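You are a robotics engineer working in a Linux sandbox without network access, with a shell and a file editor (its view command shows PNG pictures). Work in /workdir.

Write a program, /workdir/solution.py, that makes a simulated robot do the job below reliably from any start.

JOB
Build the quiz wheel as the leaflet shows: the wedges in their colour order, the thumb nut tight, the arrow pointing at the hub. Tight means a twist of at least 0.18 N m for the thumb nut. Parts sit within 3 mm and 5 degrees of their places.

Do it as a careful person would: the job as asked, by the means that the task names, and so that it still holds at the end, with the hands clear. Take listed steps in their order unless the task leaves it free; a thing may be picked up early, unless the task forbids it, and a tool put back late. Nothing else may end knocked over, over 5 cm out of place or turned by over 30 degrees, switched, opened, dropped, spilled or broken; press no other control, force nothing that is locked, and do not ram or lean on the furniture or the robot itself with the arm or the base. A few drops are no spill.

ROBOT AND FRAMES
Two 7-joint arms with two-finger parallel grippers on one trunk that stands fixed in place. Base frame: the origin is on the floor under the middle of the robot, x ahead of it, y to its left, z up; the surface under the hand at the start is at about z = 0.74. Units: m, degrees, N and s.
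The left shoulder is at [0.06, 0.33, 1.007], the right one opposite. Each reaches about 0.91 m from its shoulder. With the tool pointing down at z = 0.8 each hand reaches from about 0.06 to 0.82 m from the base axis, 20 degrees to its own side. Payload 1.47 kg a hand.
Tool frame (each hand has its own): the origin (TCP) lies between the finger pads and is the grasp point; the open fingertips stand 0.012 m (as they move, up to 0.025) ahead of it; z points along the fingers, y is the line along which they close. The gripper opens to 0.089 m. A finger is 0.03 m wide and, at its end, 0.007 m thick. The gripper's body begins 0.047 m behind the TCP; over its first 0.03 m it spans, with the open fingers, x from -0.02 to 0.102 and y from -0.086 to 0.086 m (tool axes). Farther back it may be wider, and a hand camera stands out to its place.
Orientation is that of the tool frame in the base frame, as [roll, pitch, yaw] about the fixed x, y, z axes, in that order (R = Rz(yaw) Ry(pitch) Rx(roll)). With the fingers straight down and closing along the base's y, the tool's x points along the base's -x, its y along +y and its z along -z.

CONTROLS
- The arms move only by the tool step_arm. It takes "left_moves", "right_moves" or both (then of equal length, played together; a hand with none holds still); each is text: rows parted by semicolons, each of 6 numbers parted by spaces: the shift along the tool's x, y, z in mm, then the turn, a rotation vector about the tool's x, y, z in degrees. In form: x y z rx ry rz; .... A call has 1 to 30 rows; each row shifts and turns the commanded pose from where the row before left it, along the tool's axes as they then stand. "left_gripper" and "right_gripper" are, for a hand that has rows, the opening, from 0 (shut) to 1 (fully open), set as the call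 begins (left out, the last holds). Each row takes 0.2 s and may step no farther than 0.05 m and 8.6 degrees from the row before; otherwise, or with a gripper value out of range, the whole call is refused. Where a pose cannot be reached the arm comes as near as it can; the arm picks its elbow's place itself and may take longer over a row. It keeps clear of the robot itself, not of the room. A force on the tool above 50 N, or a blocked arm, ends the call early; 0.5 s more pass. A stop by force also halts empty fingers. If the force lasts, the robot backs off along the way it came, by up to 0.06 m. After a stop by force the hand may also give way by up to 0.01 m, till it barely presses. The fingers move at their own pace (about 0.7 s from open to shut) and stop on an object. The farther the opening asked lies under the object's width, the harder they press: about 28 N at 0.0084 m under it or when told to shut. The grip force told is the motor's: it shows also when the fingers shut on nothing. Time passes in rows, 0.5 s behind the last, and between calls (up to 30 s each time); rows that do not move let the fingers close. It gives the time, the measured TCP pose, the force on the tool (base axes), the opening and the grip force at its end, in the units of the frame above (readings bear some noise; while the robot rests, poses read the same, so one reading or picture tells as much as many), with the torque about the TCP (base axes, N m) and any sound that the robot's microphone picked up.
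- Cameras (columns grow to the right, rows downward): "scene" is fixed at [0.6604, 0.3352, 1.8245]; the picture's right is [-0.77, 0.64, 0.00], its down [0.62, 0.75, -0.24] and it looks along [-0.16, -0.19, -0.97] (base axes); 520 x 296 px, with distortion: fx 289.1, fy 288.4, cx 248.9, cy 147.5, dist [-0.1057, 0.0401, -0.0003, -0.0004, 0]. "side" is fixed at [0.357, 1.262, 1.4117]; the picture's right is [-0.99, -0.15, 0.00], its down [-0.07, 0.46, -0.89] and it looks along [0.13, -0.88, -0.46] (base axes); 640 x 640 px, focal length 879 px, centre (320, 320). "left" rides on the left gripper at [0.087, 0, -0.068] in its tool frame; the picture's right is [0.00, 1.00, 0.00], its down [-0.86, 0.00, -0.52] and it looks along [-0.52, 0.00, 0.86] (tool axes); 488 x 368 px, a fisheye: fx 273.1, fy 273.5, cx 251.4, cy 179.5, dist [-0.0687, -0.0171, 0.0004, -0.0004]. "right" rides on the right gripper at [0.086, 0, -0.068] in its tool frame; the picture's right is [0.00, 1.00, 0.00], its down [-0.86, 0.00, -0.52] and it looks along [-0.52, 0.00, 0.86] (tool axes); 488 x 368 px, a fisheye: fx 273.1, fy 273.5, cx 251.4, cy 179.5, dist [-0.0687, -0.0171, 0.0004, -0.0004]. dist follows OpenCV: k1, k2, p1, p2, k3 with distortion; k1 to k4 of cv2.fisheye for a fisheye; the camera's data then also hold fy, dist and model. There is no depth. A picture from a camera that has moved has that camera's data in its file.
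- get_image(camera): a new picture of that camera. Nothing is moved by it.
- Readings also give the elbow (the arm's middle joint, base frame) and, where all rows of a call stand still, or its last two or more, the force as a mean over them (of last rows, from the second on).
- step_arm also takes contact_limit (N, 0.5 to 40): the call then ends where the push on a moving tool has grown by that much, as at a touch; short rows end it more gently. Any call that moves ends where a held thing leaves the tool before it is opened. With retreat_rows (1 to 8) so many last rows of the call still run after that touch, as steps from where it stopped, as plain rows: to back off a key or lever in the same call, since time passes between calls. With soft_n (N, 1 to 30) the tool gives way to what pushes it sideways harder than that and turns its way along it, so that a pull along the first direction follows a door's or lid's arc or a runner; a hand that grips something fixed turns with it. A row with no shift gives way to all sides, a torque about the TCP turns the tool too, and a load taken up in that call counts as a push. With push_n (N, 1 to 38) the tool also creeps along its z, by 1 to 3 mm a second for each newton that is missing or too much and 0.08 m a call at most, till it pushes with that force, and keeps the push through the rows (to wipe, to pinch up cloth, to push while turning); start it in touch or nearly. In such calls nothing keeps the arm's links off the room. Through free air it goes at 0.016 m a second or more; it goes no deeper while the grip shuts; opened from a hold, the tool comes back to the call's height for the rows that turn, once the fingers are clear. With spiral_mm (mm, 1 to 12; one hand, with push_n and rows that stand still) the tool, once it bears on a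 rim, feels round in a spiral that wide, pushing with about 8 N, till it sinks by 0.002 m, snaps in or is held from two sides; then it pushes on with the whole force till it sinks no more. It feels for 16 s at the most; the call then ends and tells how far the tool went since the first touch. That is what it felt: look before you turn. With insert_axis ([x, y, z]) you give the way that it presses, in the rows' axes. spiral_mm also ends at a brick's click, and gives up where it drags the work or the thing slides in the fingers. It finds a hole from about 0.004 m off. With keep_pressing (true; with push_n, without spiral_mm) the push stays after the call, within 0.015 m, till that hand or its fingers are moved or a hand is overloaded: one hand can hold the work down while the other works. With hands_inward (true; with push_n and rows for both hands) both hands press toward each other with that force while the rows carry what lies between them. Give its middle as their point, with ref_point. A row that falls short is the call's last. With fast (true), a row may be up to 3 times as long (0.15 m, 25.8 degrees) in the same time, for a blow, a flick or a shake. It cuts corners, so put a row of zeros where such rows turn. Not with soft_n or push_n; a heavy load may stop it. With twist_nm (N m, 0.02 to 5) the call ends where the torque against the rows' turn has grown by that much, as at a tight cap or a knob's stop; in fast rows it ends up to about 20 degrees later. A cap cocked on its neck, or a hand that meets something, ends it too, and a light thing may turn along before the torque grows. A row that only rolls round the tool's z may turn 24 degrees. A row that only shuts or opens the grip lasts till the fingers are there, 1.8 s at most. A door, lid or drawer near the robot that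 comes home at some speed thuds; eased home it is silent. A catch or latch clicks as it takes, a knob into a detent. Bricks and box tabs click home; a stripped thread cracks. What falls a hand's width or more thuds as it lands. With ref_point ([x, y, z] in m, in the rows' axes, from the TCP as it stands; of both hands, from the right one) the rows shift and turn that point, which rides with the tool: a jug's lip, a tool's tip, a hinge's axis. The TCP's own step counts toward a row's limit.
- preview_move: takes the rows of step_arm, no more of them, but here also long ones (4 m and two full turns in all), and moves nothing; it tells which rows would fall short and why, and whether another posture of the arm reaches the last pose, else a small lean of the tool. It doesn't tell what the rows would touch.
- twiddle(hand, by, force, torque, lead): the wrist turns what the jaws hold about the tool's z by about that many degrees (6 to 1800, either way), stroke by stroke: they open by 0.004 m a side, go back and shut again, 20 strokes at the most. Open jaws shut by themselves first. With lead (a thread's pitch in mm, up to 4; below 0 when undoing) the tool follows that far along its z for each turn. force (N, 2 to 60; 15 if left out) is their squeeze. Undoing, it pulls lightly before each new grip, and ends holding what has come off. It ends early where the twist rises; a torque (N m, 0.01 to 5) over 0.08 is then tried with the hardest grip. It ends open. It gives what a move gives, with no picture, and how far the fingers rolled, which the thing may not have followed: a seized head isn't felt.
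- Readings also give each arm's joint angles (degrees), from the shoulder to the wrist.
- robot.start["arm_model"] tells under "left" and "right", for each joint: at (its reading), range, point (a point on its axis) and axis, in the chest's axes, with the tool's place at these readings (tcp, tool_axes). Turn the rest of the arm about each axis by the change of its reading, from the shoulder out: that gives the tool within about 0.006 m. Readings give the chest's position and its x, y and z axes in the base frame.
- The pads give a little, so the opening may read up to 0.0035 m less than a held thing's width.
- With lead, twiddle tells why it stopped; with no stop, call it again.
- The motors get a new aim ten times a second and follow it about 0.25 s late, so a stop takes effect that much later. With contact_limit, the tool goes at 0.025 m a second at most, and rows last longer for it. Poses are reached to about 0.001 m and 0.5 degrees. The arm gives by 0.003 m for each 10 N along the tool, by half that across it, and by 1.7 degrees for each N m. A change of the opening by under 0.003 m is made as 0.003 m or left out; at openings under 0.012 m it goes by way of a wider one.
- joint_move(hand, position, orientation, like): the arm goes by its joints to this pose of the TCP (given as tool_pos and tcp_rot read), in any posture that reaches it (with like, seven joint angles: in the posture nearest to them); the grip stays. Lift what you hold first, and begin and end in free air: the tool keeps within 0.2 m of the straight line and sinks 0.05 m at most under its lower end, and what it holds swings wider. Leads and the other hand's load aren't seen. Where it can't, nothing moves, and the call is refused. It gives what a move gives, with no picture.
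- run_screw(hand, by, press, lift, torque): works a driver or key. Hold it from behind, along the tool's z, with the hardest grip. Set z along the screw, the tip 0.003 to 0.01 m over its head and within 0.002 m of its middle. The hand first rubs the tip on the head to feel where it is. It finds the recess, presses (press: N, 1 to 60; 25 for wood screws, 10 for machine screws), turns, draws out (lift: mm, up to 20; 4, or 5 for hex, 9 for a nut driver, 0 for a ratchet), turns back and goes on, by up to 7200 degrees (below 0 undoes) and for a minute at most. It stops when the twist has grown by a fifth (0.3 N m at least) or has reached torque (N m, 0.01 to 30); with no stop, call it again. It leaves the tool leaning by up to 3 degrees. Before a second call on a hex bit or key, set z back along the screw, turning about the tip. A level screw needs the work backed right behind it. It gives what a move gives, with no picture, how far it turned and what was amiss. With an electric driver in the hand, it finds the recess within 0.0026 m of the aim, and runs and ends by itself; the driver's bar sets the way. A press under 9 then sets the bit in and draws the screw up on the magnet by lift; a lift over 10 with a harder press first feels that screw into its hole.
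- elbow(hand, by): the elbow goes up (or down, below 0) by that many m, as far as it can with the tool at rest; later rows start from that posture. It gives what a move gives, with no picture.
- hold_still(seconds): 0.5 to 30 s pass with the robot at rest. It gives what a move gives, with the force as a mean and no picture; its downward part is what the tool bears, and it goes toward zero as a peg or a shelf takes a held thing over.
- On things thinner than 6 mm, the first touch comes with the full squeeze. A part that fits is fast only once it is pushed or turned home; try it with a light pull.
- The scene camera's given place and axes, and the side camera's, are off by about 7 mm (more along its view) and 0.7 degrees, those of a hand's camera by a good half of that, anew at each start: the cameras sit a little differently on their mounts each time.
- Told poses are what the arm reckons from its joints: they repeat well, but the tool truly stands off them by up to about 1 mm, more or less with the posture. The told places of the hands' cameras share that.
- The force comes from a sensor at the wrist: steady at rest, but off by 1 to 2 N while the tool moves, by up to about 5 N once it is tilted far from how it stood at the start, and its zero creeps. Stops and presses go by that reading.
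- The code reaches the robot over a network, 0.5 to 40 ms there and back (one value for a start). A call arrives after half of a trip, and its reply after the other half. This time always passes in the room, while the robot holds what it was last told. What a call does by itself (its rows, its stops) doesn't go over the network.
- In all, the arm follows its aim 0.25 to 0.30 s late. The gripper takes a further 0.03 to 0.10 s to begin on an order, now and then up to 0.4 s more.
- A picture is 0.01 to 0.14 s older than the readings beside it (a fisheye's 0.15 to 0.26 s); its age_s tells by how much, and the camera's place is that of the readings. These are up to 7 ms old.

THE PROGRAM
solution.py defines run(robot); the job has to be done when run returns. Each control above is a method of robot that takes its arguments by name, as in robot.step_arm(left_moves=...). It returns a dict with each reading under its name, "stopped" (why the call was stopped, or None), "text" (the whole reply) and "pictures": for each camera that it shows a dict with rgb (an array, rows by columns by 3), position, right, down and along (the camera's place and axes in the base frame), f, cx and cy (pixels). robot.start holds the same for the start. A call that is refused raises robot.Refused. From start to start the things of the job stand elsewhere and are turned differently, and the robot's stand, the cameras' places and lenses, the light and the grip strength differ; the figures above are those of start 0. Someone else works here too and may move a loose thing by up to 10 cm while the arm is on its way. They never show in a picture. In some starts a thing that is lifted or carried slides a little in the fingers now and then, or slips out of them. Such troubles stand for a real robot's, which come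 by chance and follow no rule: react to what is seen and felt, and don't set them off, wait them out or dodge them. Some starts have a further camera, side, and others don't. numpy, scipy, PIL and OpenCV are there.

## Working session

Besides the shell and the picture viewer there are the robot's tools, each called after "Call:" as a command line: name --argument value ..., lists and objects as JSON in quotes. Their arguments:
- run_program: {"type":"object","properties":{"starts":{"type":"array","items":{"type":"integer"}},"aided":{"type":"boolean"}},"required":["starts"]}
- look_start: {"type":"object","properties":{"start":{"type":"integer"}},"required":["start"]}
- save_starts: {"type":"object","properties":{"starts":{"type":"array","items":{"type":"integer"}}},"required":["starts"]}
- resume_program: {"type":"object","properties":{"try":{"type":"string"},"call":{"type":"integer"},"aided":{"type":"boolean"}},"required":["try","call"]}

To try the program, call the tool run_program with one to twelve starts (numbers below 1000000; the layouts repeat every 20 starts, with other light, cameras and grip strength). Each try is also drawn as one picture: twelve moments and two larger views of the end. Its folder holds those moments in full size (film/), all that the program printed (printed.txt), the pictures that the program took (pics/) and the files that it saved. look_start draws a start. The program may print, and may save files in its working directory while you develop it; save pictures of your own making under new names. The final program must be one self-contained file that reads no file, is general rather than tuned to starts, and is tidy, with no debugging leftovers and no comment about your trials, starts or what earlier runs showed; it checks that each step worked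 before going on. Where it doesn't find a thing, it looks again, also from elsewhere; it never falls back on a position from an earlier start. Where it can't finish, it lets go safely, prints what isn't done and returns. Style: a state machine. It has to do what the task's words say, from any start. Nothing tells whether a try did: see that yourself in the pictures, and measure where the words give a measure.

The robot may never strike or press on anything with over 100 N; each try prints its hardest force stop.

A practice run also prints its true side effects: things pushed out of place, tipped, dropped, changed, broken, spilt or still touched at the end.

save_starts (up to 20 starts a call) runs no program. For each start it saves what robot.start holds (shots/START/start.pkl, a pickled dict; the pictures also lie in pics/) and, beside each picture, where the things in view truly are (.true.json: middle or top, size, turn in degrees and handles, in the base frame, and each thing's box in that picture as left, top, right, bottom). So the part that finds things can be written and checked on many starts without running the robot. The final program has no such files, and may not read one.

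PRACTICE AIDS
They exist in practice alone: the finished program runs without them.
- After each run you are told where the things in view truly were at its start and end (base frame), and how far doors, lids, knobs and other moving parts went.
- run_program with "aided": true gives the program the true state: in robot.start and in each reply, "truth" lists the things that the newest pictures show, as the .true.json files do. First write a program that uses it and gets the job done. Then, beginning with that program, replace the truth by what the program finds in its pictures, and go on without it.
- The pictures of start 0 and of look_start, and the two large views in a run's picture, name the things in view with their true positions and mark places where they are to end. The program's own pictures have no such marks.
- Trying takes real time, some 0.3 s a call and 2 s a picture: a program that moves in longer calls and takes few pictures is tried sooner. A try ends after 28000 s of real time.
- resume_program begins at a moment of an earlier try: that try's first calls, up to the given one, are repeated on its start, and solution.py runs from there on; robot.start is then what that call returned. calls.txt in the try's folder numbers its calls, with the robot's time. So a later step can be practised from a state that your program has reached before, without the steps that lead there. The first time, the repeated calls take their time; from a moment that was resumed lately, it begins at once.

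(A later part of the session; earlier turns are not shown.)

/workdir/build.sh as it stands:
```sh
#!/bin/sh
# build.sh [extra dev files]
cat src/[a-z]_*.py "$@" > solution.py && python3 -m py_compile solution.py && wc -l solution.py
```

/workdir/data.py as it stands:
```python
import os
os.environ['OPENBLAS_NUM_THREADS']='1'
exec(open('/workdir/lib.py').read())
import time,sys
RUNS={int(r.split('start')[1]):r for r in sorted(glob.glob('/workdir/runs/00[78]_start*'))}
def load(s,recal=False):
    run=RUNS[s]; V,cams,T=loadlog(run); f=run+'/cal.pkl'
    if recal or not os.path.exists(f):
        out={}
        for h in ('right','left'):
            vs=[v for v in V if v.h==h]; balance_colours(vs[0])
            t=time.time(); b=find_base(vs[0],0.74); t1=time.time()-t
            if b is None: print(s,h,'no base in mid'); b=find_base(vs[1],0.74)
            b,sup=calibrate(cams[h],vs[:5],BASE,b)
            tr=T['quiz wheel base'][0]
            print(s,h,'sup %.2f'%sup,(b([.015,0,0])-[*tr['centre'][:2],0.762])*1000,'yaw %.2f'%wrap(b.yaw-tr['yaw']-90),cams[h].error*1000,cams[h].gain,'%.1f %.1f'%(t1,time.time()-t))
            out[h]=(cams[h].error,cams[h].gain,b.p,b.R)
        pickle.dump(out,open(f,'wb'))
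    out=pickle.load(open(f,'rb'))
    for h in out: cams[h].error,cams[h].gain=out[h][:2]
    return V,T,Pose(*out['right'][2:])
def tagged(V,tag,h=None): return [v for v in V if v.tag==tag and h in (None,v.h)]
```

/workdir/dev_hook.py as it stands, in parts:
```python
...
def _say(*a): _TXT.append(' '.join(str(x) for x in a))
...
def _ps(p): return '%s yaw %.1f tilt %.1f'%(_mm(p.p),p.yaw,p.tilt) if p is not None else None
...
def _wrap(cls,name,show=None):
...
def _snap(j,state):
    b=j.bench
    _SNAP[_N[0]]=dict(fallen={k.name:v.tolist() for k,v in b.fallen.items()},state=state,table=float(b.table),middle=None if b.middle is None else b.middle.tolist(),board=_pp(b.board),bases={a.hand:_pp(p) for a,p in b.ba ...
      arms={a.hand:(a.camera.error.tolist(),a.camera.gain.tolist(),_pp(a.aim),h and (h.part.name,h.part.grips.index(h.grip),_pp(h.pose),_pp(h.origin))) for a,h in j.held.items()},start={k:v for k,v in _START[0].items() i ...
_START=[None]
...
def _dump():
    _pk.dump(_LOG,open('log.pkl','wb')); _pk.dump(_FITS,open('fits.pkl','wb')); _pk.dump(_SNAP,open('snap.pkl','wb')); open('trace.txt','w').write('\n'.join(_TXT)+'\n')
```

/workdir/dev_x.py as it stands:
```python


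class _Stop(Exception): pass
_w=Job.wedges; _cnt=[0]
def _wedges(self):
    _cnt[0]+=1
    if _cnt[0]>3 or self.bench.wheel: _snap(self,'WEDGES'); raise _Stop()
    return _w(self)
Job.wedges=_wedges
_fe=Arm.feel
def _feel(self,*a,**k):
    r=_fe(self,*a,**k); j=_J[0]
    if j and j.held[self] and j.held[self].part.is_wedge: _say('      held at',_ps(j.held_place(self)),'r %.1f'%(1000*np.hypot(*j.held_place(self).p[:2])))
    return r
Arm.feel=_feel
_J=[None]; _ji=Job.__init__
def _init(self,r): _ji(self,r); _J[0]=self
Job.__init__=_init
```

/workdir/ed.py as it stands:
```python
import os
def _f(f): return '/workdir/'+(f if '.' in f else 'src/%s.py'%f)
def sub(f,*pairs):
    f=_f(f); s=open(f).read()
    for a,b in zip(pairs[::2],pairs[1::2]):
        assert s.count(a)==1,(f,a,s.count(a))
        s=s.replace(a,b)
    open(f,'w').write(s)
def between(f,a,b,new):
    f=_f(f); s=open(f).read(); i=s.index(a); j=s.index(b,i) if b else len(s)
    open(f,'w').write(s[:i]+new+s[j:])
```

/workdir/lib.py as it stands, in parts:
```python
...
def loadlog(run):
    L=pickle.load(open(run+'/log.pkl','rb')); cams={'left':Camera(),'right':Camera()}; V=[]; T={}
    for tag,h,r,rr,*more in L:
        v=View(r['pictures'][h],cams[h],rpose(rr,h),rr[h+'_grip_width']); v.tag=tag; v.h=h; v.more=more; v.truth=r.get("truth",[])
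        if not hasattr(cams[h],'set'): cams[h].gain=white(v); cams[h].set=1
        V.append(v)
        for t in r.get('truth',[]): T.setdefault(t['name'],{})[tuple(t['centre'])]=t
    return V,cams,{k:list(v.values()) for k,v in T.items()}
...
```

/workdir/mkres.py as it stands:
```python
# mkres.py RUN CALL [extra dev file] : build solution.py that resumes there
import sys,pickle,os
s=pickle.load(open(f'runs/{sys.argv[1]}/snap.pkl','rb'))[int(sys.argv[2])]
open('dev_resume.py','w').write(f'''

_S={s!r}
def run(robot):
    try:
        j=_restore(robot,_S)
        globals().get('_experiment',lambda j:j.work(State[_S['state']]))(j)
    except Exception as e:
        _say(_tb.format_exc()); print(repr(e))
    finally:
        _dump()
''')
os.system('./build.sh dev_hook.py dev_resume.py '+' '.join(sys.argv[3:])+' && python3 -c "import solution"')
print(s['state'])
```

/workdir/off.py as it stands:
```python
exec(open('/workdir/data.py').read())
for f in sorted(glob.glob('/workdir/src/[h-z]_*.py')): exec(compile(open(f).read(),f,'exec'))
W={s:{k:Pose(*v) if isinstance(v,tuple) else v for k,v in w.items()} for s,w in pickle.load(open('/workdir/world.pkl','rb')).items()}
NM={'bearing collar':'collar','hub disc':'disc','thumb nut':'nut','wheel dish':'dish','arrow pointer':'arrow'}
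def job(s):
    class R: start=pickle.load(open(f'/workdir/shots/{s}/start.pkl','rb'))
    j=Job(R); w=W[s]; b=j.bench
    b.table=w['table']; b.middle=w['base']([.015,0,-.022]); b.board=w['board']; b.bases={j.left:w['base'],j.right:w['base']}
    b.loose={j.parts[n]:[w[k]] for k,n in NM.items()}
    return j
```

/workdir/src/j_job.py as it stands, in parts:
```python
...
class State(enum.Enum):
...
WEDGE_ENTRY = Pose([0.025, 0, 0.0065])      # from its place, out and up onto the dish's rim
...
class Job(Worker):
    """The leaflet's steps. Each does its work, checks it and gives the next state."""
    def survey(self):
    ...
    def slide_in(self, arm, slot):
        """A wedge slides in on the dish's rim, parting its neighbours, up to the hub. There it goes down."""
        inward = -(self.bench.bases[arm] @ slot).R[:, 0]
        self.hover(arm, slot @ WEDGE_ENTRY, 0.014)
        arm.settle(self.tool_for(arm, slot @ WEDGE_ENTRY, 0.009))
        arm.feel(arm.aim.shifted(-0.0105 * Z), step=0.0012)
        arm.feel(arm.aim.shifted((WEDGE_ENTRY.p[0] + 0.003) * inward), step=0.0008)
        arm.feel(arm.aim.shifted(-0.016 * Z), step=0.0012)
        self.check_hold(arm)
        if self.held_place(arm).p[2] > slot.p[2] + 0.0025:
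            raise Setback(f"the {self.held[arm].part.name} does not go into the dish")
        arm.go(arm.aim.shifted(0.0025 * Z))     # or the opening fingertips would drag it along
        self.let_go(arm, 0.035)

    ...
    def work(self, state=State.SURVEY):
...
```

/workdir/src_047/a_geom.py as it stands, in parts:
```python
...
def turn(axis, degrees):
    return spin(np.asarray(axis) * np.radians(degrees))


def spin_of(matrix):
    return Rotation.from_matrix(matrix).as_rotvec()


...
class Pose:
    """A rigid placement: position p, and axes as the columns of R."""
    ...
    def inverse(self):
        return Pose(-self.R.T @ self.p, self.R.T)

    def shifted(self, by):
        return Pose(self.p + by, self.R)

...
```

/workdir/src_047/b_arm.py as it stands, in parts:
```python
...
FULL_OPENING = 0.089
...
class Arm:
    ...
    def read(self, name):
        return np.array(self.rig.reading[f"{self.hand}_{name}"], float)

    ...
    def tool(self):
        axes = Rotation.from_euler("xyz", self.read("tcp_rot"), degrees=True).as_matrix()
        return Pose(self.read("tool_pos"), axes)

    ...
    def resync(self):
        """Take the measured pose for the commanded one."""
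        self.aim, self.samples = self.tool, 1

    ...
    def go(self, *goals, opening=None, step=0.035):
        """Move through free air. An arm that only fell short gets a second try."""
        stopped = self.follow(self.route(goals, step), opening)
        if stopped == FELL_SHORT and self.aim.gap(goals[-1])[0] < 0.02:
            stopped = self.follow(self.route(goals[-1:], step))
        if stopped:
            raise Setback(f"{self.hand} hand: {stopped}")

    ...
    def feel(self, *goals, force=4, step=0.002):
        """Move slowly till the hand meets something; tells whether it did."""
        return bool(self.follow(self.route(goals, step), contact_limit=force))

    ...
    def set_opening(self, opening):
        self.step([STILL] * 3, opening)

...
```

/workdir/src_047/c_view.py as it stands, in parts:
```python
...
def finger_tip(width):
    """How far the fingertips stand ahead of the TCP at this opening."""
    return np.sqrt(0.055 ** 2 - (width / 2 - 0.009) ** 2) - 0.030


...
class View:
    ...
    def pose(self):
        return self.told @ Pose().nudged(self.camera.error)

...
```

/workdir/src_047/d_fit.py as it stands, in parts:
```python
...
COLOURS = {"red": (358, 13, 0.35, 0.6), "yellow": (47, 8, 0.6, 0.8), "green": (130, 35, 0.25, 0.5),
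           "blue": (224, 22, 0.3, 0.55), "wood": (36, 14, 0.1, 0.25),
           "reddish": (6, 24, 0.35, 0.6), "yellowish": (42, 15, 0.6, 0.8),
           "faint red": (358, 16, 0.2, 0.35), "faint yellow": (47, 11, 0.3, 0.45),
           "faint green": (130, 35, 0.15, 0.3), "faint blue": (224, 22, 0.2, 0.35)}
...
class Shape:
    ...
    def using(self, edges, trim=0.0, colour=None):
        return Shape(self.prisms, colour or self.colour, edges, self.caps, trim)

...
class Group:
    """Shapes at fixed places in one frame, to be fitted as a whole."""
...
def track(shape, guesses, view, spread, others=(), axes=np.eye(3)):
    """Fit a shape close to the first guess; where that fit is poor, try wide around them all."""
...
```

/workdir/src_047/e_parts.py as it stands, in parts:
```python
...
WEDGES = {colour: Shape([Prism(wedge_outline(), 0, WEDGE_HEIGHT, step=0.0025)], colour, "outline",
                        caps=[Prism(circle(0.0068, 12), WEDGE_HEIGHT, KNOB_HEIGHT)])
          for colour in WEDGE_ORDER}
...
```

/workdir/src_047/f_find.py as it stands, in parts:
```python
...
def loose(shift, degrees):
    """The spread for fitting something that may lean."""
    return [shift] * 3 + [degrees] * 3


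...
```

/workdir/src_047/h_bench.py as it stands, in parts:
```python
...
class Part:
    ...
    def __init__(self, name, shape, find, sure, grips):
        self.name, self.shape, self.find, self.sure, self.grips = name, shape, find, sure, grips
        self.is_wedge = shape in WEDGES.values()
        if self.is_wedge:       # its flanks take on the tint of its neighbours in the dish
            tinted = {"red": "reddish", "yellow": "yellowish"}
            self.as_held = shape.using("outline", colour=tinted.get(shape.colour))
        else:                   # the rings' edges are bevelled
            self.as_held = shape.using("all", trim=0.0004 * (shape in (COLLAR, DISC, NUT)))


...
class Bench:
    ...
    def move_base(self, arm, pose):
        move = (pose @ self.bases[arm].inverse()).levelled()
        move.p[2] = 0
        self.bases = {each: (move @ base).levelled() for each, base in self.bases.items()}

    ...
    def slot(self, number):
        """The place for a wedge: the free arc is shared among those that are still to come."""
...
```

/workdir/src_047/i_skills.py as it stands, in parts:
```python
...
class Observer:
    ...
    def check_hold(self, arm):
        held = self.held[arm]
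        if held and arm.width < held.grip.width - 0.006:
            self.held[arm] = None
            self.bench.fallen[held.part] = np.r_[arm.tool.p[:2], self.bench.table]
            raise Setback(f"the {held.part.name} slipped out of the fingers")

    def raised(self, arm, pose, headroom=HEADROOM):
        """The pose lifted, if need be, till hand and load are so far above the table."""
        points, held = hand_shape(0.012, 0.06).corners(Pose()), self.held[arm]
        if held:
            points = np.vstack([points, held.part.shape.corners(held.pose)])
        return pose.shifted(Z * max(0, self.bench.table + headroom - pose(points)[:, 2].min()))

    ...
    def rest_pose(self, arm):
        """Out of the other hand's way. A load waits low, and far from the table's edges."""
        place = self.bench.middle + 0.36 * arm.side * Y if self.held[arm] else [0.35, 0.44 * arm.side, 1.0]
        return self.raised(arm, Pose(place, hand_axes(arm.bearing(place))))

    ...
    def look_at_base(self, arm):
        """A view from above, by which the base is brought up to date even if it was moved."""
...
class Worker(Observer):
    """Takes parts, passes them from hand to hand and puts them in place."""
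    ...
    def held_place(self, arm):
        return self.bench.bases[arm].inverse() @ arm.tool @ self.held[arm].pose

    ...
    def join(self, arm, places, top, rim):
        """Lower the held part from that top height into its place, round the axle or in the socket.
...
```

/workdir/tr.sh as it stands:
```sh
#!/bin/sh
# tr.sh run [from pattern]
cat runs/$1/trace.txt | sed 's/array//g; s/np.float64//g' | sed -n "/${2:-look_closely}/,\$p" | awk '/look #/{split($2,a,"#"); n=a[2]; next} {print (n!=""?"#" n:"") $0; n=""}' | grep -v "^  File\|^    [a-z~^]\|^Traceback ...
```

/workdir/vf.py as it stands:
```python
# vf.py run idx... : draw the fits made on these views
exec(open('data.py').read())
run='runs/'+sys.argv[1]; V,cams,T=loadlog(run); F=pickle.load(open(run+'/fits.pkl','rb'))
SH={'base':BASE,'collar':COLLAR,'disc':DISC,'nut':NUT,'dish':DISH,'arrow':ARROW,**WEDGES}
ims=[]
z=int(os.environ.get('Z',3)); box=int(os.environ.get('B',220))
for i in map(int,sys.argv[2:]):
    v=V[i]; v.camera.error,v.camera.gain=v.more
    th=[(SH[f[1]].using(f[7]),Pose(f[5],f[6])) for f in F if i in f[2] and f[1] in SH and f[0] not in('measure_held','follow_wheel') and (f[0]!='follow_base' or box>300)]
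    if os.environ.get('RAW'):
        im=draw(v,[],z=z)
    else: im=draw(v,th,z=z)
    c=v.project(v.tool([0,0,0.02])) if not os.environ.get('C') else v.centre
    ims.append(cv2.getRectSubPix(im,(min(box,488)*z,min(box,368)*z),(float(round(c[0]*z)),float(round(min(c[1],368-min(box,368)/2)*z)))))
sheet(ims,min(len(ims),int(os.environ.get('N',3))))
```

```bash
cd /workdir && cat > e.py <<'E'
exec(open('ed.py').read())
sub('j_job','''        arm.feel(arm.aim.shifted((WEDGE_ENTRY.p[0] + 0.003) * inward), step=0.0008)
        arm.feel(arm.aim.shifted(-0.016 * Z), step=0.0012)
        self.check_hold(arm)
        if self.held_place(arm).p[2] > slot.p[2] + 0.0025:
            raise Setback''','''        for way in (WEDGE_ENTRY.p[0] + 0.003, 0.004):       # a little farther if it still lies on the rim
            arm.feel(arm.aim.shifted(way * inward), step=0.0008)
            arm.feel(arm.aim.shifted(-0.016 * Z), step=0.0012)
            self.check_hold(arm)
            if self.held_place(arm).p[2] < slot.p[2] + 0.0025:
                break
        else:
            raise Setback''')
E
python3 e.py; sed -n 136,162p runs/047_start222/calls.txt | tr '\n' ';'
cat > dev_y.py <<'E'


def _experiment(j):
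    for a in (j.left,j.right): a.resync()
    b=j.bench; old=b.bases[j.right]
    b.move_base(j.right,Pose([0.4385,-0.066,old.p[2]],turn(Z,-5.6)))
    j.look_at_base(j.right)
    j.work(State.WEDGES)
E
python3 mkres.py 048_start222 125 dev_x.py dev_y.py
```

```text
136 248.0 s step_arm;137 248.9 s step_arm;138 255.3 s step_arm;139 256.6 s step_arm;140 257.5 s step_arm;141 258.5 s step_arm;142 259.8 s step_arm;143 260.8 s hold_still;144 260.8 s get_image;145 262.4 s step_arm;146 263.3 s step_arm;147 266.6 s step_arm;148 267.8 s step_arm;149 268.9 s step_arm;150 269.8 s step_arm;151 273.1 s step_arm;152 275.7 s step_arm;153 277.0 s step_arm;154 278.0 s hold_still;155 278.0 s get_image;156 279.0 s step_arm;157 280.3 s step_arm;158 281.6 s step_arm;159 282.6 s hold_still;160 282.6 s get_image;161 287.0 s step_arm;162 288.5 s step_arm;2176 solution.py
WEDGES
```

Call:
resume_program --try "047_start222" --call 149 --aided true

```text
start 222: the program ran to its end; ended at 332 s after 40 calls; force stops 0; side effects: none; picture: runs/049_start222/film.png
truly, at the start (base frame, m): quiz wheel base middle [0.529, -0.085, 0.782], turned -94.0 degrees; bearing collar middle [0.538, -0.241, 0.758], turned 85.0 degrees; wheel dish middle [0.543, -0.38, 0.767], turned 94.0 degrees; blue wedge middle [0.606, 0.178, 0.761], turned -93.0 degrees; yellow wedge middle [0.604, 0.078, 0.761], turned -92.0 degrees; red wedge middle [0.368, 0.085, 0.761], turned 91.0 degrees; green wedge middle [0.41, 0.182, 0.761], turned -85.0 degrees; blue wedge middle [0.508, 0.18, 0.761], turned -100.0 degrees; yellow wedge middle [0.506, 0.08, 0.761], turned -94.0 degrees; red wedge middle [0.511, 0.316, 0.761], turned 169.0 degrees; green wedge middle [0.4, 0.359, 0.753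], turned -63.0 degrees; hub disc middle [0.383, -0.352, 0.756], turned 94.0 degrees; arrow pointer middle [0.406, -0.231, 0.749], turned 94.0 degrees; thumb nut middle [0.388, -0.422, 0.76], turned 94.0 degrees; wedge board middle [0.508, 0.18, 0.744], turned -91.0 degrees; wheel parts board middle [0.504, -0.383, 0.758], turned -86.0 degrees
truly, at the end (base frame, m): quiz wheel base middle [0.453, -0.067, 0.782], turned -96.0 degrees; bearing collar middle [0.438, -0.065, 0.768], turned 160.0 degrees; wheel dish middle [0.439, -0.065, 0.789], turned 127.0 degrees; blue wedge middle [0.606, 0.178, 0.761], turned -93.0 degrees; yellow wedge middle [0.604, 0.078, 0.761], turned -92.0 degrees; red wedge middle [0.368, 0.085, 0.761], turned 91.0 degrees; green wedge middle [0.484, -0.029, 0.792], turned -51.0 degrees; blue wedge middle [0.508, 0.18, 0.761], turned -100.0 degrees; yellow wedge middle [0.506, 0.08, 0.761], turned -94.0 degrees; red wedge middle [0.511, 0.316, 0.761], turned 169.0 degrees; green wedge middle [0.4, 0.359, 0.753], turned -63.0 degrees; hub disc middle [0.383, -0.352, 0.756], turned 94.0 degrees; arrow pointer middle [0.406, -0.231, 0.749], turned 94.0 degrees; thumb nut middle [0.388, -0.422, 0.76], turned 94.0 degrees; wedge board middle [0.508, 0.18, 0.744], turned -91.0 degrees; wheel parts board middle [0.504, -0.383, 0.758], turned -86.0 degrees
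_Stop()
```

```bash
cd /workdir && ./tr.sh 049_start222 "STATE WEDGES" 200 | head -30; Z=3 B=260 python3 vf.py 049_start222 4; python3 - <<'E'
import pickle
F=pickle.load(open('/workdir/runs/049_start222/fits.pkl','rb'))
print([(f[0],f[1],f[2]) for f in F if f[0] in('held',)])
E
```

```text
STATE WEDGES call 129 t 274.3
#2  look_closely call 139 cpu 2.4 ('green wedge', '[401.7 182.5 747.4] yaw 4.8 tilt 0.2')
  plan_grip call 139 cpu 0.4 ('placing', 'cost 0.0 lean 0 roll -2 open 27', 'twist 0', 'tips', ([ 0. ,  0. , 12.5]))
#3   fit take green sup 0.67 n99 moved [-0.4 -0.1 -0.5] [-0.4 -0.1  0.3]
   call 145 step_arm left {'contact_limit': 4} -> row 15 (left): touch [401.6 182.6 783.1] F [-0.2, -0.1, -0.2] T [0.01, -0.01, -0.01] w 0.0268 t 299.1
   shut 0.0128 [401.5 182.5 783.2] F [-0.3 -0.1  0. ] T [-0.06 -0.02 -0.02]
  take call 146 cpu 0.1 ('green wedge', 0.0128, ([-0.3,  0. ,  0. ]))
      held at [52.7 52.7 37.2] yaw 45.2 tilt 0.2 r 74.5
#4   fit measure_held green sup 0.76 n65 moved [-3.7 -0.3 -2.9] [-0.5 -2.1 -0.8]
  measure_held call 151 cpu 0.1 (([-3.4, -0.1,  2.9]), ([-0.9,  2. ,  0.8]), 0.0128)
   fit follow_base group2 sup 0.94 n149 moved [0.  0.3 0. ] [ 0. -0. -0.]
   call 153 step_arm left {'contact_limit': 4} ->  [501.1 -17.2 821.9] F [-0.5, 0.2, -0.3] T [-0.04, -0.05, 0.0] w 0.0128 t 311.7
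      held at [53.  52.5 22.4] yaw 44.9 tilt 0.2 r 74.6
   call 154 step_arm left {'contact_limit': 4} ->  [484.  -31.2 822.4] F [-0.7, 0.0, -0.3] T [0.01, -0.06, -0.01] w 0.0128 t 318.0
   call 155 step_arm left {'contact_limit': 4} ->  [478.9 -35.3 821.9] F [-0.6, 0.0, -0.4] T [-0.01, -0.01, -0.01] w 0.0128 t 320.2
      held at [32.4 32.3 22.4] yaw 44.9 tilt 0.2 r 45.8
   call 156 step_arm left {'contact_limit': 4} -> row 11 (left): touch [478.4 -35.4 813. ] F [-2.0, -1.1, 0.3] T [0.04, -0.06, -0.03] w 0.0128 t 322.9
      held at [31.9 32.2 13.5] yaw 44.8 tilt 0.2 r 45.3
  let_go green wedge [32.2 32.7 16.5] yaw 44.9 tilt 0.2 F [-1.6 -0.6 -0.6] call 157
#6   fit follow_base group2 sup 0.92 n262 moved [ 0.2 -0.   0.1] [-0.  0.  0.]
  follow_wheel call 165 cpu 0.1 {0: '-1.2/1.2'}
   fit wedges green sup 1.00 n138 moved [ 0.   0.  -0.2] [ 0.1 -0.4  0.2]
<run_path>._Stop

[('held', 'green', [4])]
```

View /workdir/v/a.png

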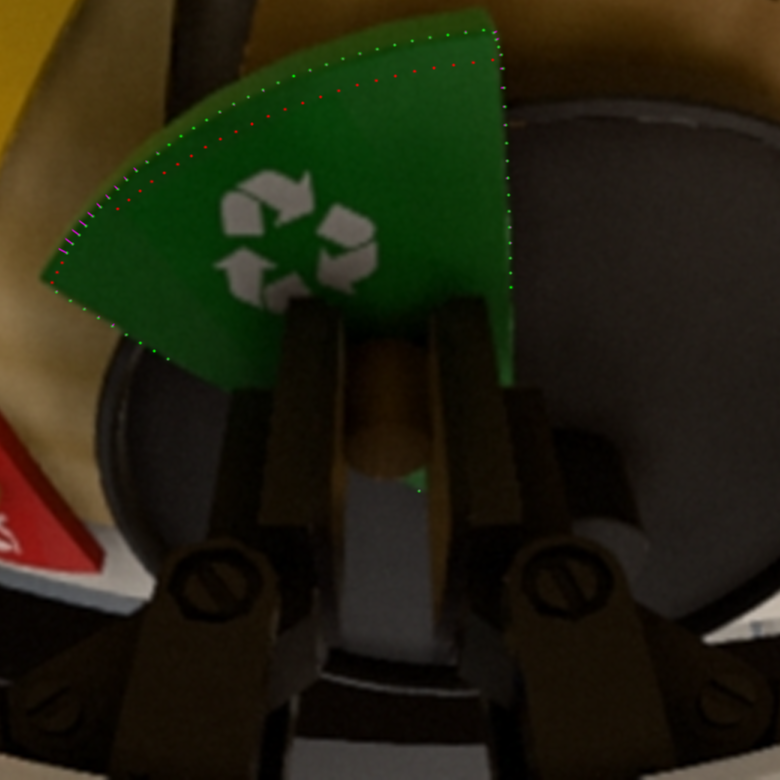

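```bash
cd /workdir && cat > t81.py <<'E'
exec(open('/workdir/off.py').read())
COLOURS['greenish']=(115,50,0.25,0.5); COLOURS['g2']=(110,55,0.25,0.5); COLOURS['bluish']=(224,35,0.15,0.35)
R={}
for run in sorted(sum([glob.glob('runs/%s_*'%p) for p in sys.argv[1:]],[])):
    V,cams,T=loadlog(run); F=pickle.load(open(run+'/fits.pkl','rb'))
    for f in F:
        if f[0]=='held' and f[1] in('green','blue'):
            v=V[f[2][0]]; v.camera.error,v.camera.gain=v.more; tool=v.tool; nominal=Pose(f[3],f[4])
            pads=tool@Pose((finger_tip(0.013)-0.008)*Z); place=pads.inverse()@nominal; row=[]
            for col in (('green','greenish','g2') if f[1]=='green' else ('blue','bluish')):
                sh=WEDGES[f[1]].using('outline',colour=col)
                g=[pads@Pose(R=turn(Y,a)) for a in (0,-12,12)]
                fit=track(Group([(sh,place)]),g,v,[0.001,0.0003,0.001,0.4,2,3],[],tool.R)
                p=tool.inverse()@fit.pose@place; n=tool.inverse()@nominal
                d=np.r_[fit.support,(p.p-n.p)*1000,np.degrees(spin_of(p.R@n.R.T))]; R.setdefault(col,[]).append(d); row.append(d)
            if any(abs(d[1])>2 or abs(d[3])>2.5 or abs(d[5])>3 or d[0]<0.75 for d in row): print(run[5:],f[1],f[2],' | '.join('%.2f x%.1f z%.1f sw%.1f'%(d[0],d[1],d[3],d[5]) for d in row))
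for c,a in R.items(): print(c,len(a)); print(np.percentile(np.array(a),[0,5,50,95,100],axis=0).T[[0,1,3,5]])
E
python3 t81.py 042 044 046 048 049 035
```

```text
035_start187 green [27] 0.73 x-0.8 z1.1 sw-0.5 | 0.94 x-0.8 z1.1 sw-0.5 | 0.94 x-0.8 z1.1 sw-0.5
035_start190 blue [79] 1.00 x-0.6 z1.8 sw-3.3 | 1.00 x-0.6 z1.8 sw-3.3
042_start302 green [27] 0.75 x-3.1 z3.9 sw-1.2 | 0.95 x-0.0 z1.7 sw-2.2 | 0.95 x-0.0 z1.7 sw-2.1
042_start312 green [29] 0.95 x-0.8 z3.4 sw-0.1 | 0.98 x-0.9 z3.5 sw-0.1 | 0.98 x-0.9 z3.5 sw-0.1
044_start327 green [29] 0.66 x-0.3 z1.2 sw-0.4 | 0.98 x-0.3 z1.2 sw-0.3 | 0.98 x-0.3 z1.2 sw-0.3
044_start331 green [57] 0.99 x-3.3 z1.5 sw0.9 | 0.99 x-3.0 z1.3 sw1.5 | 0.99 x-3.3 z1.5 sw0.9
044_start336 green [51] 0.89 x-1.6 z2.1 sw-3.6 | 0.89 x-1.6 z2.1 sw-3.7 | 0.89 x-1.6 z2.1 sw-3.6
046_start354 green [29] 1.00 x0.8 z4.4 sw7.0 | 1.00 x0.8 z4.4 sw7.0 | 1.00 x0.8 z4.4 sw7.0
046_start354 green [53] 0.91 x-2.6 z3.0 sw-7.0 | 0.91 x-2.6 z3.0 sw-7.0 | 0.91 x-2.6 z3.0 sw-7.0
046_start358 blue [75] 0.99 x-2.4 z2.4 sw-4.6 | 0.99 x-2.4 z2.4 sw-4.6
048_start222 green [27] 0.74 x-3.7 z4.2 sw1.1 | 0.97 x-0.3 z1.7 sw-0.4 | 0.97 x-0.3 z1.7 sw-0.4
049_start222 green [4] 0.76 x-3.4 z2.9 sw2.0 | 0.94 x-0.3 z1.0 sw-0.1 | 0.94 x-0.3 z1.0 sw-0.1
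green 103
[[ 0.66  0.76  0.92  1.    1.  ]
 [-3.66 -1.99 -0.5   0.51  1.28]
 [ 0.35  0.59  1.07  2.89  4.44]
 [-6.99 -2.   -0.26  1.95  7.04]]
greenish 103
[[ 0.81  0.89  0.96  1.    1.  ]
 [-3.03 -1.59 -0.44  0.51  1.28]
 [ 0.35  0.61  1.07  2.11  4.44]
 [-6.99 -2.16 -0.26  1.71  7.04]]
g2 103
[[ 0.81  0.89  0.96  1.    1.  ]
 [-3.25 -1.59 -0.44  0.51  1.28]
 [ 0.35  0.61  1.07  2.11  4.44]
 [-6.99 -2.14 -0.26  1.71  7.04]]
blue 97
[[ 0.92  0.93  0.98  1.    1.  ]
 [-2.36 -1.23 -0.13  0.73  1.03]
 [-0.09  0.57  1.07  1.8   2.41]
 [-4.61 -1.6  -0.25  1.02  1.36]]
bluish 97
[[ 0.92  0.93  0.98  1.    1.  ]
 [-2.36 -1.23 -0.13  0.73  1.03]
 [-0.09  0.57  1.07  1.8   2.41]
 [-4.61 -1.6  -0.25  1.02  1.37]]
```

```bash
cd /workdir && cat > e.py <<'E'
exec(open('ed.py').read())
sub('d_fit','''           "reddish": (6, 24, 0.35, 0.6), "yellowish": (42, 15, 0.6, 0.8),
''','''           "reddish": (6, 24, 0.35, 0.6), "yellowish": (42, 15, 0.6, 0.8), "greenish": (115, 50, 0.25, 0.5),
''')
sub('h_bench','''        if self.is_wedge:       # its flanks take on the tint of its neighbours in the dish
            tinted = {"red": "reddish", "yellow": "yellowish"}
''','''        if self.is_wedge:       # its flanks take on the tint of what lies under it
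            tinted = {"red": "reddish", "yellow": "yellowish", "green": "greenish"}
''')
E
python3 e.py
```

```text
(no output)
```

Call:
save_starts --starts '[220]'

```text
shots/220: start.pkl, pics/000_scene.true.json, pics/000_right.true.json, pics/000_left.true.json, pics/000_side.true.json
```

```bash
cd /workdir && python3 - <<'E'
import pickle
s=pickle.load(open('shots/220/start.pkl','rb'))
st={k:s[k] for k in('arm_model','chest position','chest axes')}
open('dev_resume.py','w').write(f'''

_ST={st!r}
class _Stop(Exception): pass
def _let_go(self,arm,*a):
    name=self.held[arm].part.name
    _say('  DROP',name,_ps(self.held_place(arm)))
    arm.go(arm.aim.shifted(0.008*Z))
    arm.set_opening(self.held[arm].grip.opening); arm.go(arm.aim.shifted(0.07*Z)); arm.set_opening(0); self.check_hold(arm)
Worker.let_go=_let_go
Job.wedges=lambda s:State.DISC
def _nut(s): raise _Stop()
Job.nut=_nut
_wrap(Job,'shows_on_axle',lambda s,r,*a:r)
def run(robot):
    try:
        for k,v in _ST.items(): robot.start[k]=v
        _START[0]=robot.start; j=Job(robot)
        for a in j.held: a.resync(); a.go(j.raised(a,a.aim),opening=FULL_OPENING)
        j.right.go(j.rest_pose(j.right))
        j.survey()
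        j.bench.loose[j.parts['collar']].clear()
        j.bench.built[j.parts['collar']]=Pose()
        j.work(State.COLLAR)
    except Exception as e:
        _say(_tb.format_exc()); print(repr(e))
    finally:
        _dump()
''')
E
./build.sh dev_hook.py dev_resume.py
```

```text
2167 solution.py
```

Call:
resume_program --try "047_start220" --call 108 --aided true

```text
start 220: the program ran to its end; ended at 556 s after 219 calls; force stops 0; side effects: wheel cap is still touched; picture: runs/051_start220/film.png
truly, at the start (base frame, m): quiz wheel base middle [0.564, 0.042, 0.782], turned -88.0 degrees; bearing collar middle [0.557, -0.099, 0.758], turned -115.0 degrees; wheel dish middle [0.62, -0.242, 0.767], turned 89.0 degrees; blue wedge middle [0.657, 0.338, 0.761], turned -92.0 degrees; yellow wedge middle [0.685, 0.195, 0.761], turned 22.0 degrees; red wedge middle [0.462, 0.238, 0.761], turned -98.0 degrees; green wedge middle [0.462, 0.338, 0.761], turned -84.0 degrees; blue wedge middle [0.56, 0.338, 0.761], turned -99.0 degrees; yellow wedge middle [0.559, 0.238, 0.761], turned -93.0 degrees; red wedge middle [0.607, 0.499, 0.76], turned -64.0 degrees; green wedge middle [0.453, 0.481, 0.761], turned 46.0 degrees; hub disc middle [0.621, -0.087, 0.756], turned -79.0 degrees; arrow pointer middle [0.431, -0.375, 0.755], turned -56.0 degrees; thumb nut middle [0.483, -0.322, 0.76], turned -40.0 degrees; wedge board middle [0.56, 0.338, 0.744], turned -90.0 degrees; wheel parts board middle [0.58, -0.241, 0.758], turned -91.0 degrees
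truly, at the end (base frame, m): quiz wheel base middle [0.564, 0.042, 0.782], turned -88.0 degrees; bearing collar middle [0.549, 0.042, 0.768], turned 32.0 degrees; wheel dish middle [0.55, 0.042, 0.789], turned 112.0 degrees; blue wedge middle [0.657, 0.338, 0.761], turned -92.0 degrees; yellow wedge middle [0.685, 0.195, 0.761], turned 22.0 degrees; red wedge middle [0.462, 0.238, 0.761], turned -98.0 degrees; green wedge middle [0.462, 0.338, 0.761], turned -84.0 degrees; blue wedge middle [0.56, 0.338, 0.761], turned -99.0 degrees; yellow wedge middle [0.559, 0.238, 0.761], turned -93.0 degrees; red wedge middle [0.607, 0.499, 0.76], turned -64.0 degrees; green wedge middle [0.453, 0.481, 0.761], turned 46.0 degrees; hub disc middle [0.55, 0.042, 0.81], turned 42.0 degrees; arrow pointer middle [0.431, -0.375, 0.755], turned -56.0 degrees; thumb nut middle [0.483, -0.322, 0.76], turned -40.0 degrees; wheel parts board middle [0.58, -0.241, 0.758], turned -91.0 degrees; wedge board middle [0.56, 0.338, 0.744], turned -90.0 degrees
Setback while trying to put the collar on the axle: the collar is not seated.
Setback while trying to put the collar on the axle: the collar slipped out of the fingers.
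Setback while trying to put the dish on the axle: the dish slipped out of the fingers.
Setback while trying to put the hub disc on: the disc slipped out of the fingers.
_Stop()
```

```bash
cd /workdir && ./tr.sh 051_start220 "STATE COLLAR" 190 | grep -v "follow_base\|SHORT"
```

```text
STATE COLLAR call 58 t 304.0
   fit shows_on_axle collar sup 0.11 n46 moved [ 0.4 -2.8  0. ] [0. 0. 0.]
  shows_on_axle call 61 cpu 0.1 False
SETBACK COLLAR the collar is not seated
STATE COLLAR call 66 t 331.6
   fit shows_on_axle collar sup 0.02 n49 moved [ 0.1 -0.5  0. ] [0. 0. 0.]
  shows_on_axle call 69 cpu 0.1 False
#18  overlook call 75 cpu 0.8 (([548.,  41., 739.]), '[ 580.4 -240.   752.5] yaw -0.7 tilt 0.0', {'collar': [([552.,  16., 760.])]})
#20  look_closely call 84 cpu 0.7 ('collar', '[551.1  16.1 760.7] yaw -0.0 tilt 2.5')
  plan_grip call 84 cpu 0.6 ('placing', 'cost 2.7 lean 12 roll -42 open 44', 'twist -0', 'tips', ([-1.3,  4.8,  6.7]))
#21   fit take collar sup 0.99 n57 moved [ 0.1 -0.8 -0.1] [-0.3  0.8 -0. ]
   call 90 step_arm left {'contact_limit': 4} ->  [550.9  14.8 790.9] F [0.8, 0.1, -0.5] T [0.01, 0.11, 0.05] w 0.0435 t 359.5
   shut 0.03 [550.9  14.7 791. ] F [ 0.8  0.3 -0.4] T [-0.01  0.12  0.05]
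  take call 91 cpu 0.1 ('collar', 0.03, ([-0.5,  0. , -0.4]))
#22   fit measure_held collar sup 0.80 n81 moved [-0.4  0.2  0.9] [-0.6  0.3 -2.4]
  measure_held call 96 cpu 0.1 (([-1.1,  0.3, -1.1]), ([-0.2,  0.1,  2.5]), 0.03)
   call 100 step_arm left {'contact_limit': 5} ->  [549.7  40.5 801.6] F [1.0, -0.1, -0.5] T [0.01, 0.17, 0.03] w 0.03 t 376.1
   call 101 step_arm left {'contact_limit': 5} -> row 8 (left): touch [549.9  40.4 791. ] F [0.7, 0.1, 0.4] T [-0.02, 0.11, 0.03] w 0.03 t 378.3
  DROP collar [0.2 0.1 0.4] yaw 39.8 tilt 0.1
   shut 0.0 [550.1  40.7 868.9] F [ 0.8  0.  -0.2] T [0.01 0.13 0.02]
SETBACK COLLAR the collar slipped out of the fingers
STATE COLLAR call 110 t 388.0
   fit shows_on_axle collar sup 0.85 n50 moved [ 0.3 -0.5  0. ] [0. 0. 0.]
  shows_on_axle call 113 cpu 0.2 True
   fit shows_on_axle collar sup 0.86 n50 moved [ 0.3 -0.4  0. ] [0. 0. 0.]
  shows_on_axle call 116 cpu 0.1 True
   call 119 step_arm left {'contact_limit': 4} -> row 15 (left): touch [549.   40.8 797.6] F [-0.4, 0.0, 0.3] T [0.02, -0.06, 0.0] w 0.0188 t 399.2
   call 120 step_arm left {'push_n': 8} ->  [549.2  40.7 797.6] F [-3.5, 1.6, 9.4] T [0.08, 0.04, 0.0] w 0.0188 t 400.3
  feel_top call 120 cpu 0.0 -0.5
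STATE DISH call 120 t 400.3
#27  look_closely call 129 cpu 0.3 ('dish', '[ 619.7 -240.9  753.7] yaw 0.0 tilt 0.8')
  plan_grip call 129 cpu 0.1 ('placing', 'cost 0.0 lean 1 roll 6 open 54', 'twist -0', 'tips', ([ 0.,  0., 12.]))
#28   fit take dish sup 0.96 n97 moved [ 0.7 -0.2  0.1] [0.7 0.4 0. ]
   call 134 step_arm right {'contact_limit': 4} ->  [ 621.1 -241.3  789.7] F [-0.1, -0.1, 0.5] T [0.01, -0.03, -0.01] w 0.054 t 420.3
   shut 0.0388 [ 621.  -241.4  789.7] F [-0.9  1.1  1.3] T [0.13 0.1  0.01]
  take call 135 cpu 0.1 ('dish', 0.0388, ([-0.7,  0. , -0. ]))
#29   fit measure_held dish sup 0.97 n71 moved [-0.  -0.3  0.5] [-0.2 -0.2  0.3]
  measure_held call 139 cpu 0.0 (([-0.8,  0.3, -0.5]), ([-0.3,  0.1, -0.3]), 0.0388)
   call 143 step_arm right {'contact_limit': 5} ->  [550.   43.6 811.8] F [-0.4, -0.4, 1.6] T [-0.01, -0.01, -0.01] w 0.0388 t 436.3
   call 144 step_arm right {'contact_limit': 5} -> row 2 (right): touch [549.6  43.4 811.9] F [-0.3, 0.0, -0.7] T [-0.03, -0.02, 0.0] w 0.0388 t 437.3
  DROP dish [-0.3 -0.  13.9] yaw 20.1 tilt 0.2
   shut 0.0 [550.3  43.5 889.7] F [0.  0.  0.3] T [ 0.   -0.01 -0.01]
SETBACK DISH the dish slipped out of the fingers
STATE DISH call 154 t 452.7
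   fit shows_on_axle dish sup 0.99 n120 moved [-0.   0.2  0.1] [0. 0. 0.]
  shows_on_axle call 157 cpu 0.2 True
   fit shows_on_axle dish sup 0.99 n120 moved [-0.   0.2  0.1] [0. 0. 0.]
  shows_on_axle call 160 cpu 0.2 True
   call 163 step_arm left {'contact_limit': 4} -> row 14 (left): touch [548.5  41.  827.7] F [0.0, -0.2, 0.5] T [0.03, 0.01, 0.01] w 0.0183 t 462.9
   call 164 step_arm left {'push_n': 8} ->  [548.7  40.8 827.7] F [-3.0, 1.5, 9.5] T [0.08, 0.13, 0.0] w 0.0183 t 464.0
  feel_top call 164 cpu 0.0 -0.4
STATE DISC call 164 t 464.0
#34  overlook call 173 cpu 9.1 (([ 504., -247.,  741.]), '[ 580.3 -239.8  752.4] yaw -0.8 tilt 0.0', {'disc': [([621., -88., 748.])]})
#36  look_closely call 182 cpu 2.1 ('disc', '[620.6 -89.4 752.5] yaw -1.6 tilt 31.8')
  plan_grip call 182 cpu 1.1 ('placing', 'cost 0.0 lean 32 roll -101 open 60', 'twist 0', 'tips', ([0. , 0. , 1.6]))
#37   fit take disc sup 0.84 n90 moved [-0.2  0.5  0.1] [ 0.2 -0.   0.7]
   call 188 step_arm right {'contact_limit': 4} ->  [620.6 -75.7 773.5] F [0.0, -0.2, 0.3] T [0.05, -0.01, 0.0] w 0.0596 t 511.8
   shut 0.0461 [620.6 -75.7 773.5] F [0.1 0.1 0.1] T [ 0.01  0.01 -0.01]
  take call 189 cpu 0.1 ('disc', 0.0461, ([ 0.3,  0. , -0. ]))
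#38   fit measure_held disc sup 0.80 n130 moved [ 0.1 -0.6  0.6] [-2.4  2.   0.4]
  measure_held call 194 cpu 0.4 (([-0.6,  0.5, -0.6]), ([-0.2, -3.2, -0.4]), 0.0461)
   call 198 step_arm right {'contact_limit': 5} -> row 5 (right): touch [548.5  42.8 847.2] F [-0.3, -0.7, 0.1] T [-0.01, -0.02, 0.0] w 0.0461 t 526.9
   call 199 step_arm right {'push_n': 8} ->  [548.6  42.6 838.1] F [-0.2, -0.4, 0.3] T [-0.01, -0.02, -0.01] w 0.0461 t 528.0
   call 200 step_arm right {'contact_limit': 5} -> row 7 (right): touch [548.6  42.8 830.9] F [0.2, 0.0, 0.8] T [-0.01, -0.01, 0.0] w 0.0456 t 529.9
  DROP disc [ 0.2  0.2 44.1] yaw 120.4 tilt 0.2
   shut 0.0 [548.4  42.8 909.3] F [0.1 0.  0.3] T [-0.01  0.   -0.01]
SETBACK DISC the disc slipped out of the fingers
STATE DISC call 210 t 545.4
   fit shows_on_axle disc sup 1.00 n80 moved [0.1 0.7 0. ] [0. 0. 0.]
  shows_on_axle call 213 cpu 0.2 True
   fit shows_on_axle disc sup 1.00 n80 moved [0.  0.7 0. ] [ 0.  0. -0.]
  shows_on_axle call 216 cpu 0.2 True
   call 218 step_arm left {'contact_limit': 4} -> row 15 (left): touch [548.7  40.8 838.1] F [0.0, -0.4, 0.6] T [0.05, -0.03, 0.0] w 0.0192 t 554.6
   call 219 step_arm left {'push_n': 8} ->  [549.   40.6 838.1] F [-3.1, 1.7, 9.4] T [0.04, 0.09, 0.01] w 0.0192 t 555.8
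  feel_top call 219 cpu 0.0 0.5
<run_path>._Stop
```

```bash
cd /workdir && ./build.sh && awk 'length>115' solution.py | wc -l && cp solution.py final_052.py && cp -r src src_052 && diff final_047.py final_052.py; python3 -m pyflakes solution.py 2>&1 | head
```

```text
2022 solution.py
0
471c471
<            "reddish": (6, 24, 0.35, 0.6), "yellowish": (42, 15, 0.6, 0.8),
---
>            "reddish": (6, 24, 0.35, 0.6), "yellowish": (42, 15, 0.6, 0.8), "greenish": (115, 50, 0.25, 0.5),
1157,1158c1157,1158
<         if self.is_wedge:       # its flanks take on the tint of its neighbours in the dish
<             tinted = {"red": "reddish", "yellow": "yellowish"}
---
>         if self.is_wedge:       # its flanks take on the tint of what lies under it
>             tinted = {"red": "reddish", "yellow": "yellowish", "green": "greenish"}
1814c1814,1821
<     def height_on_axle(self, arm, height, force):
---
>     def shows_on_axle(self, arm, part, seat):
>         """Whether a look from above shows the part round the axle, and not just beside it."""
>         view = self.look_at_base(arm)
>         base = self.bench.bases[arm]
>         return fit_shape(part.shape, base @ Pose(seat * Z), [view], level(0.002, 0.0001, 1), (4, 3, 2, 2),
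>                          [(BASE, base)]).support > 0.55
> 
>     def rise_on_axle(self, arm, height, force):
1816d1822
<         self.look_at_base(arm)
1820,1821c1826,1827
<         """Slide a part down the axle, then press on it and feel that it is at its height.
<         One that leaves the fingers right over the axle may well have fallen into place."""
---
>         """Slide a part down the axle, see that it is there, press on it and feel that it is at its
>         height. One that has left the fingers may well have fallen into place."""
1823,1824c1829,1832
<         arm = self.fetch_for(part, on_axle(seat))
<         try:
---
>         if part in bench.built or part in bench.fallen and self.shows_on_axle(self.arm_at_base(), part, seat):
>             arm = self.arm_at_base()
>         else:
>             arm = self.fetch_for(part, on_axle(seat))
1827,1829d1834
<         except Setback:
<             if self.held[arm] or flat_distance(arm.tool.p, bench.bases[arm].p) > 0.015:
<                 raise
1832c1837
<         if abs(self.height_on_axle(arm, seat + height, 8)) > 0.003:
---
>         if not self.shows_on_axle(arm, part, seat) or abs(self.rise_on_axle(arm, seat + height, 8)) > 0.003:
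1851,1854c1856,1862
<         arm.feel(arm.aim.shifted((WEDGE_ENTRY.p[0] + 0.003) * inward), step=0.0008)
<         arm.feel(arm.aim.shifted(-0.016 * Z), step=0.0012)
<         self.check_hold(arm)
<         if self.held_place(arm).p[2] > slot.p[2] + 0.0025:
---
>         for way in (WEDGE_ENTRY.p[0] + 0.003, 0.004):       # a little farther if it still lies on the rim
>             arm.feel(arm.aim.shifted(way * inward), step=0.0008)
>             arm.feel(arm.aim.shifted(-0.016 * Z), step=0.0012)
>             self.check_hold(arm)
>             if self.held_place(arm).p[2] < slot.p[2] + 0.0025:
>                 break
>         else:
1916c1924,1925
<         rise = self.height_on_axle(arm, NUT_SEAT + NUT_HEIGHT, 3)
---
>         self.look_at_base(arm)
>         rise = self.rise_on_axle(arm, NUT_SEAT + NUT_HEIGHT, 3)
1936c1945,1946
<         if self.height_on_axle(arm, NUT_SEAT + NUT_HEIGHT, 3) > 0.003:
---
>         self.look_at_base(arm)
>         if self.rise_on_axle(arm, NUT_SEAT + NUT_HEIGHT, 3) > 0.003:
python3.13: No module named pyflakes
```

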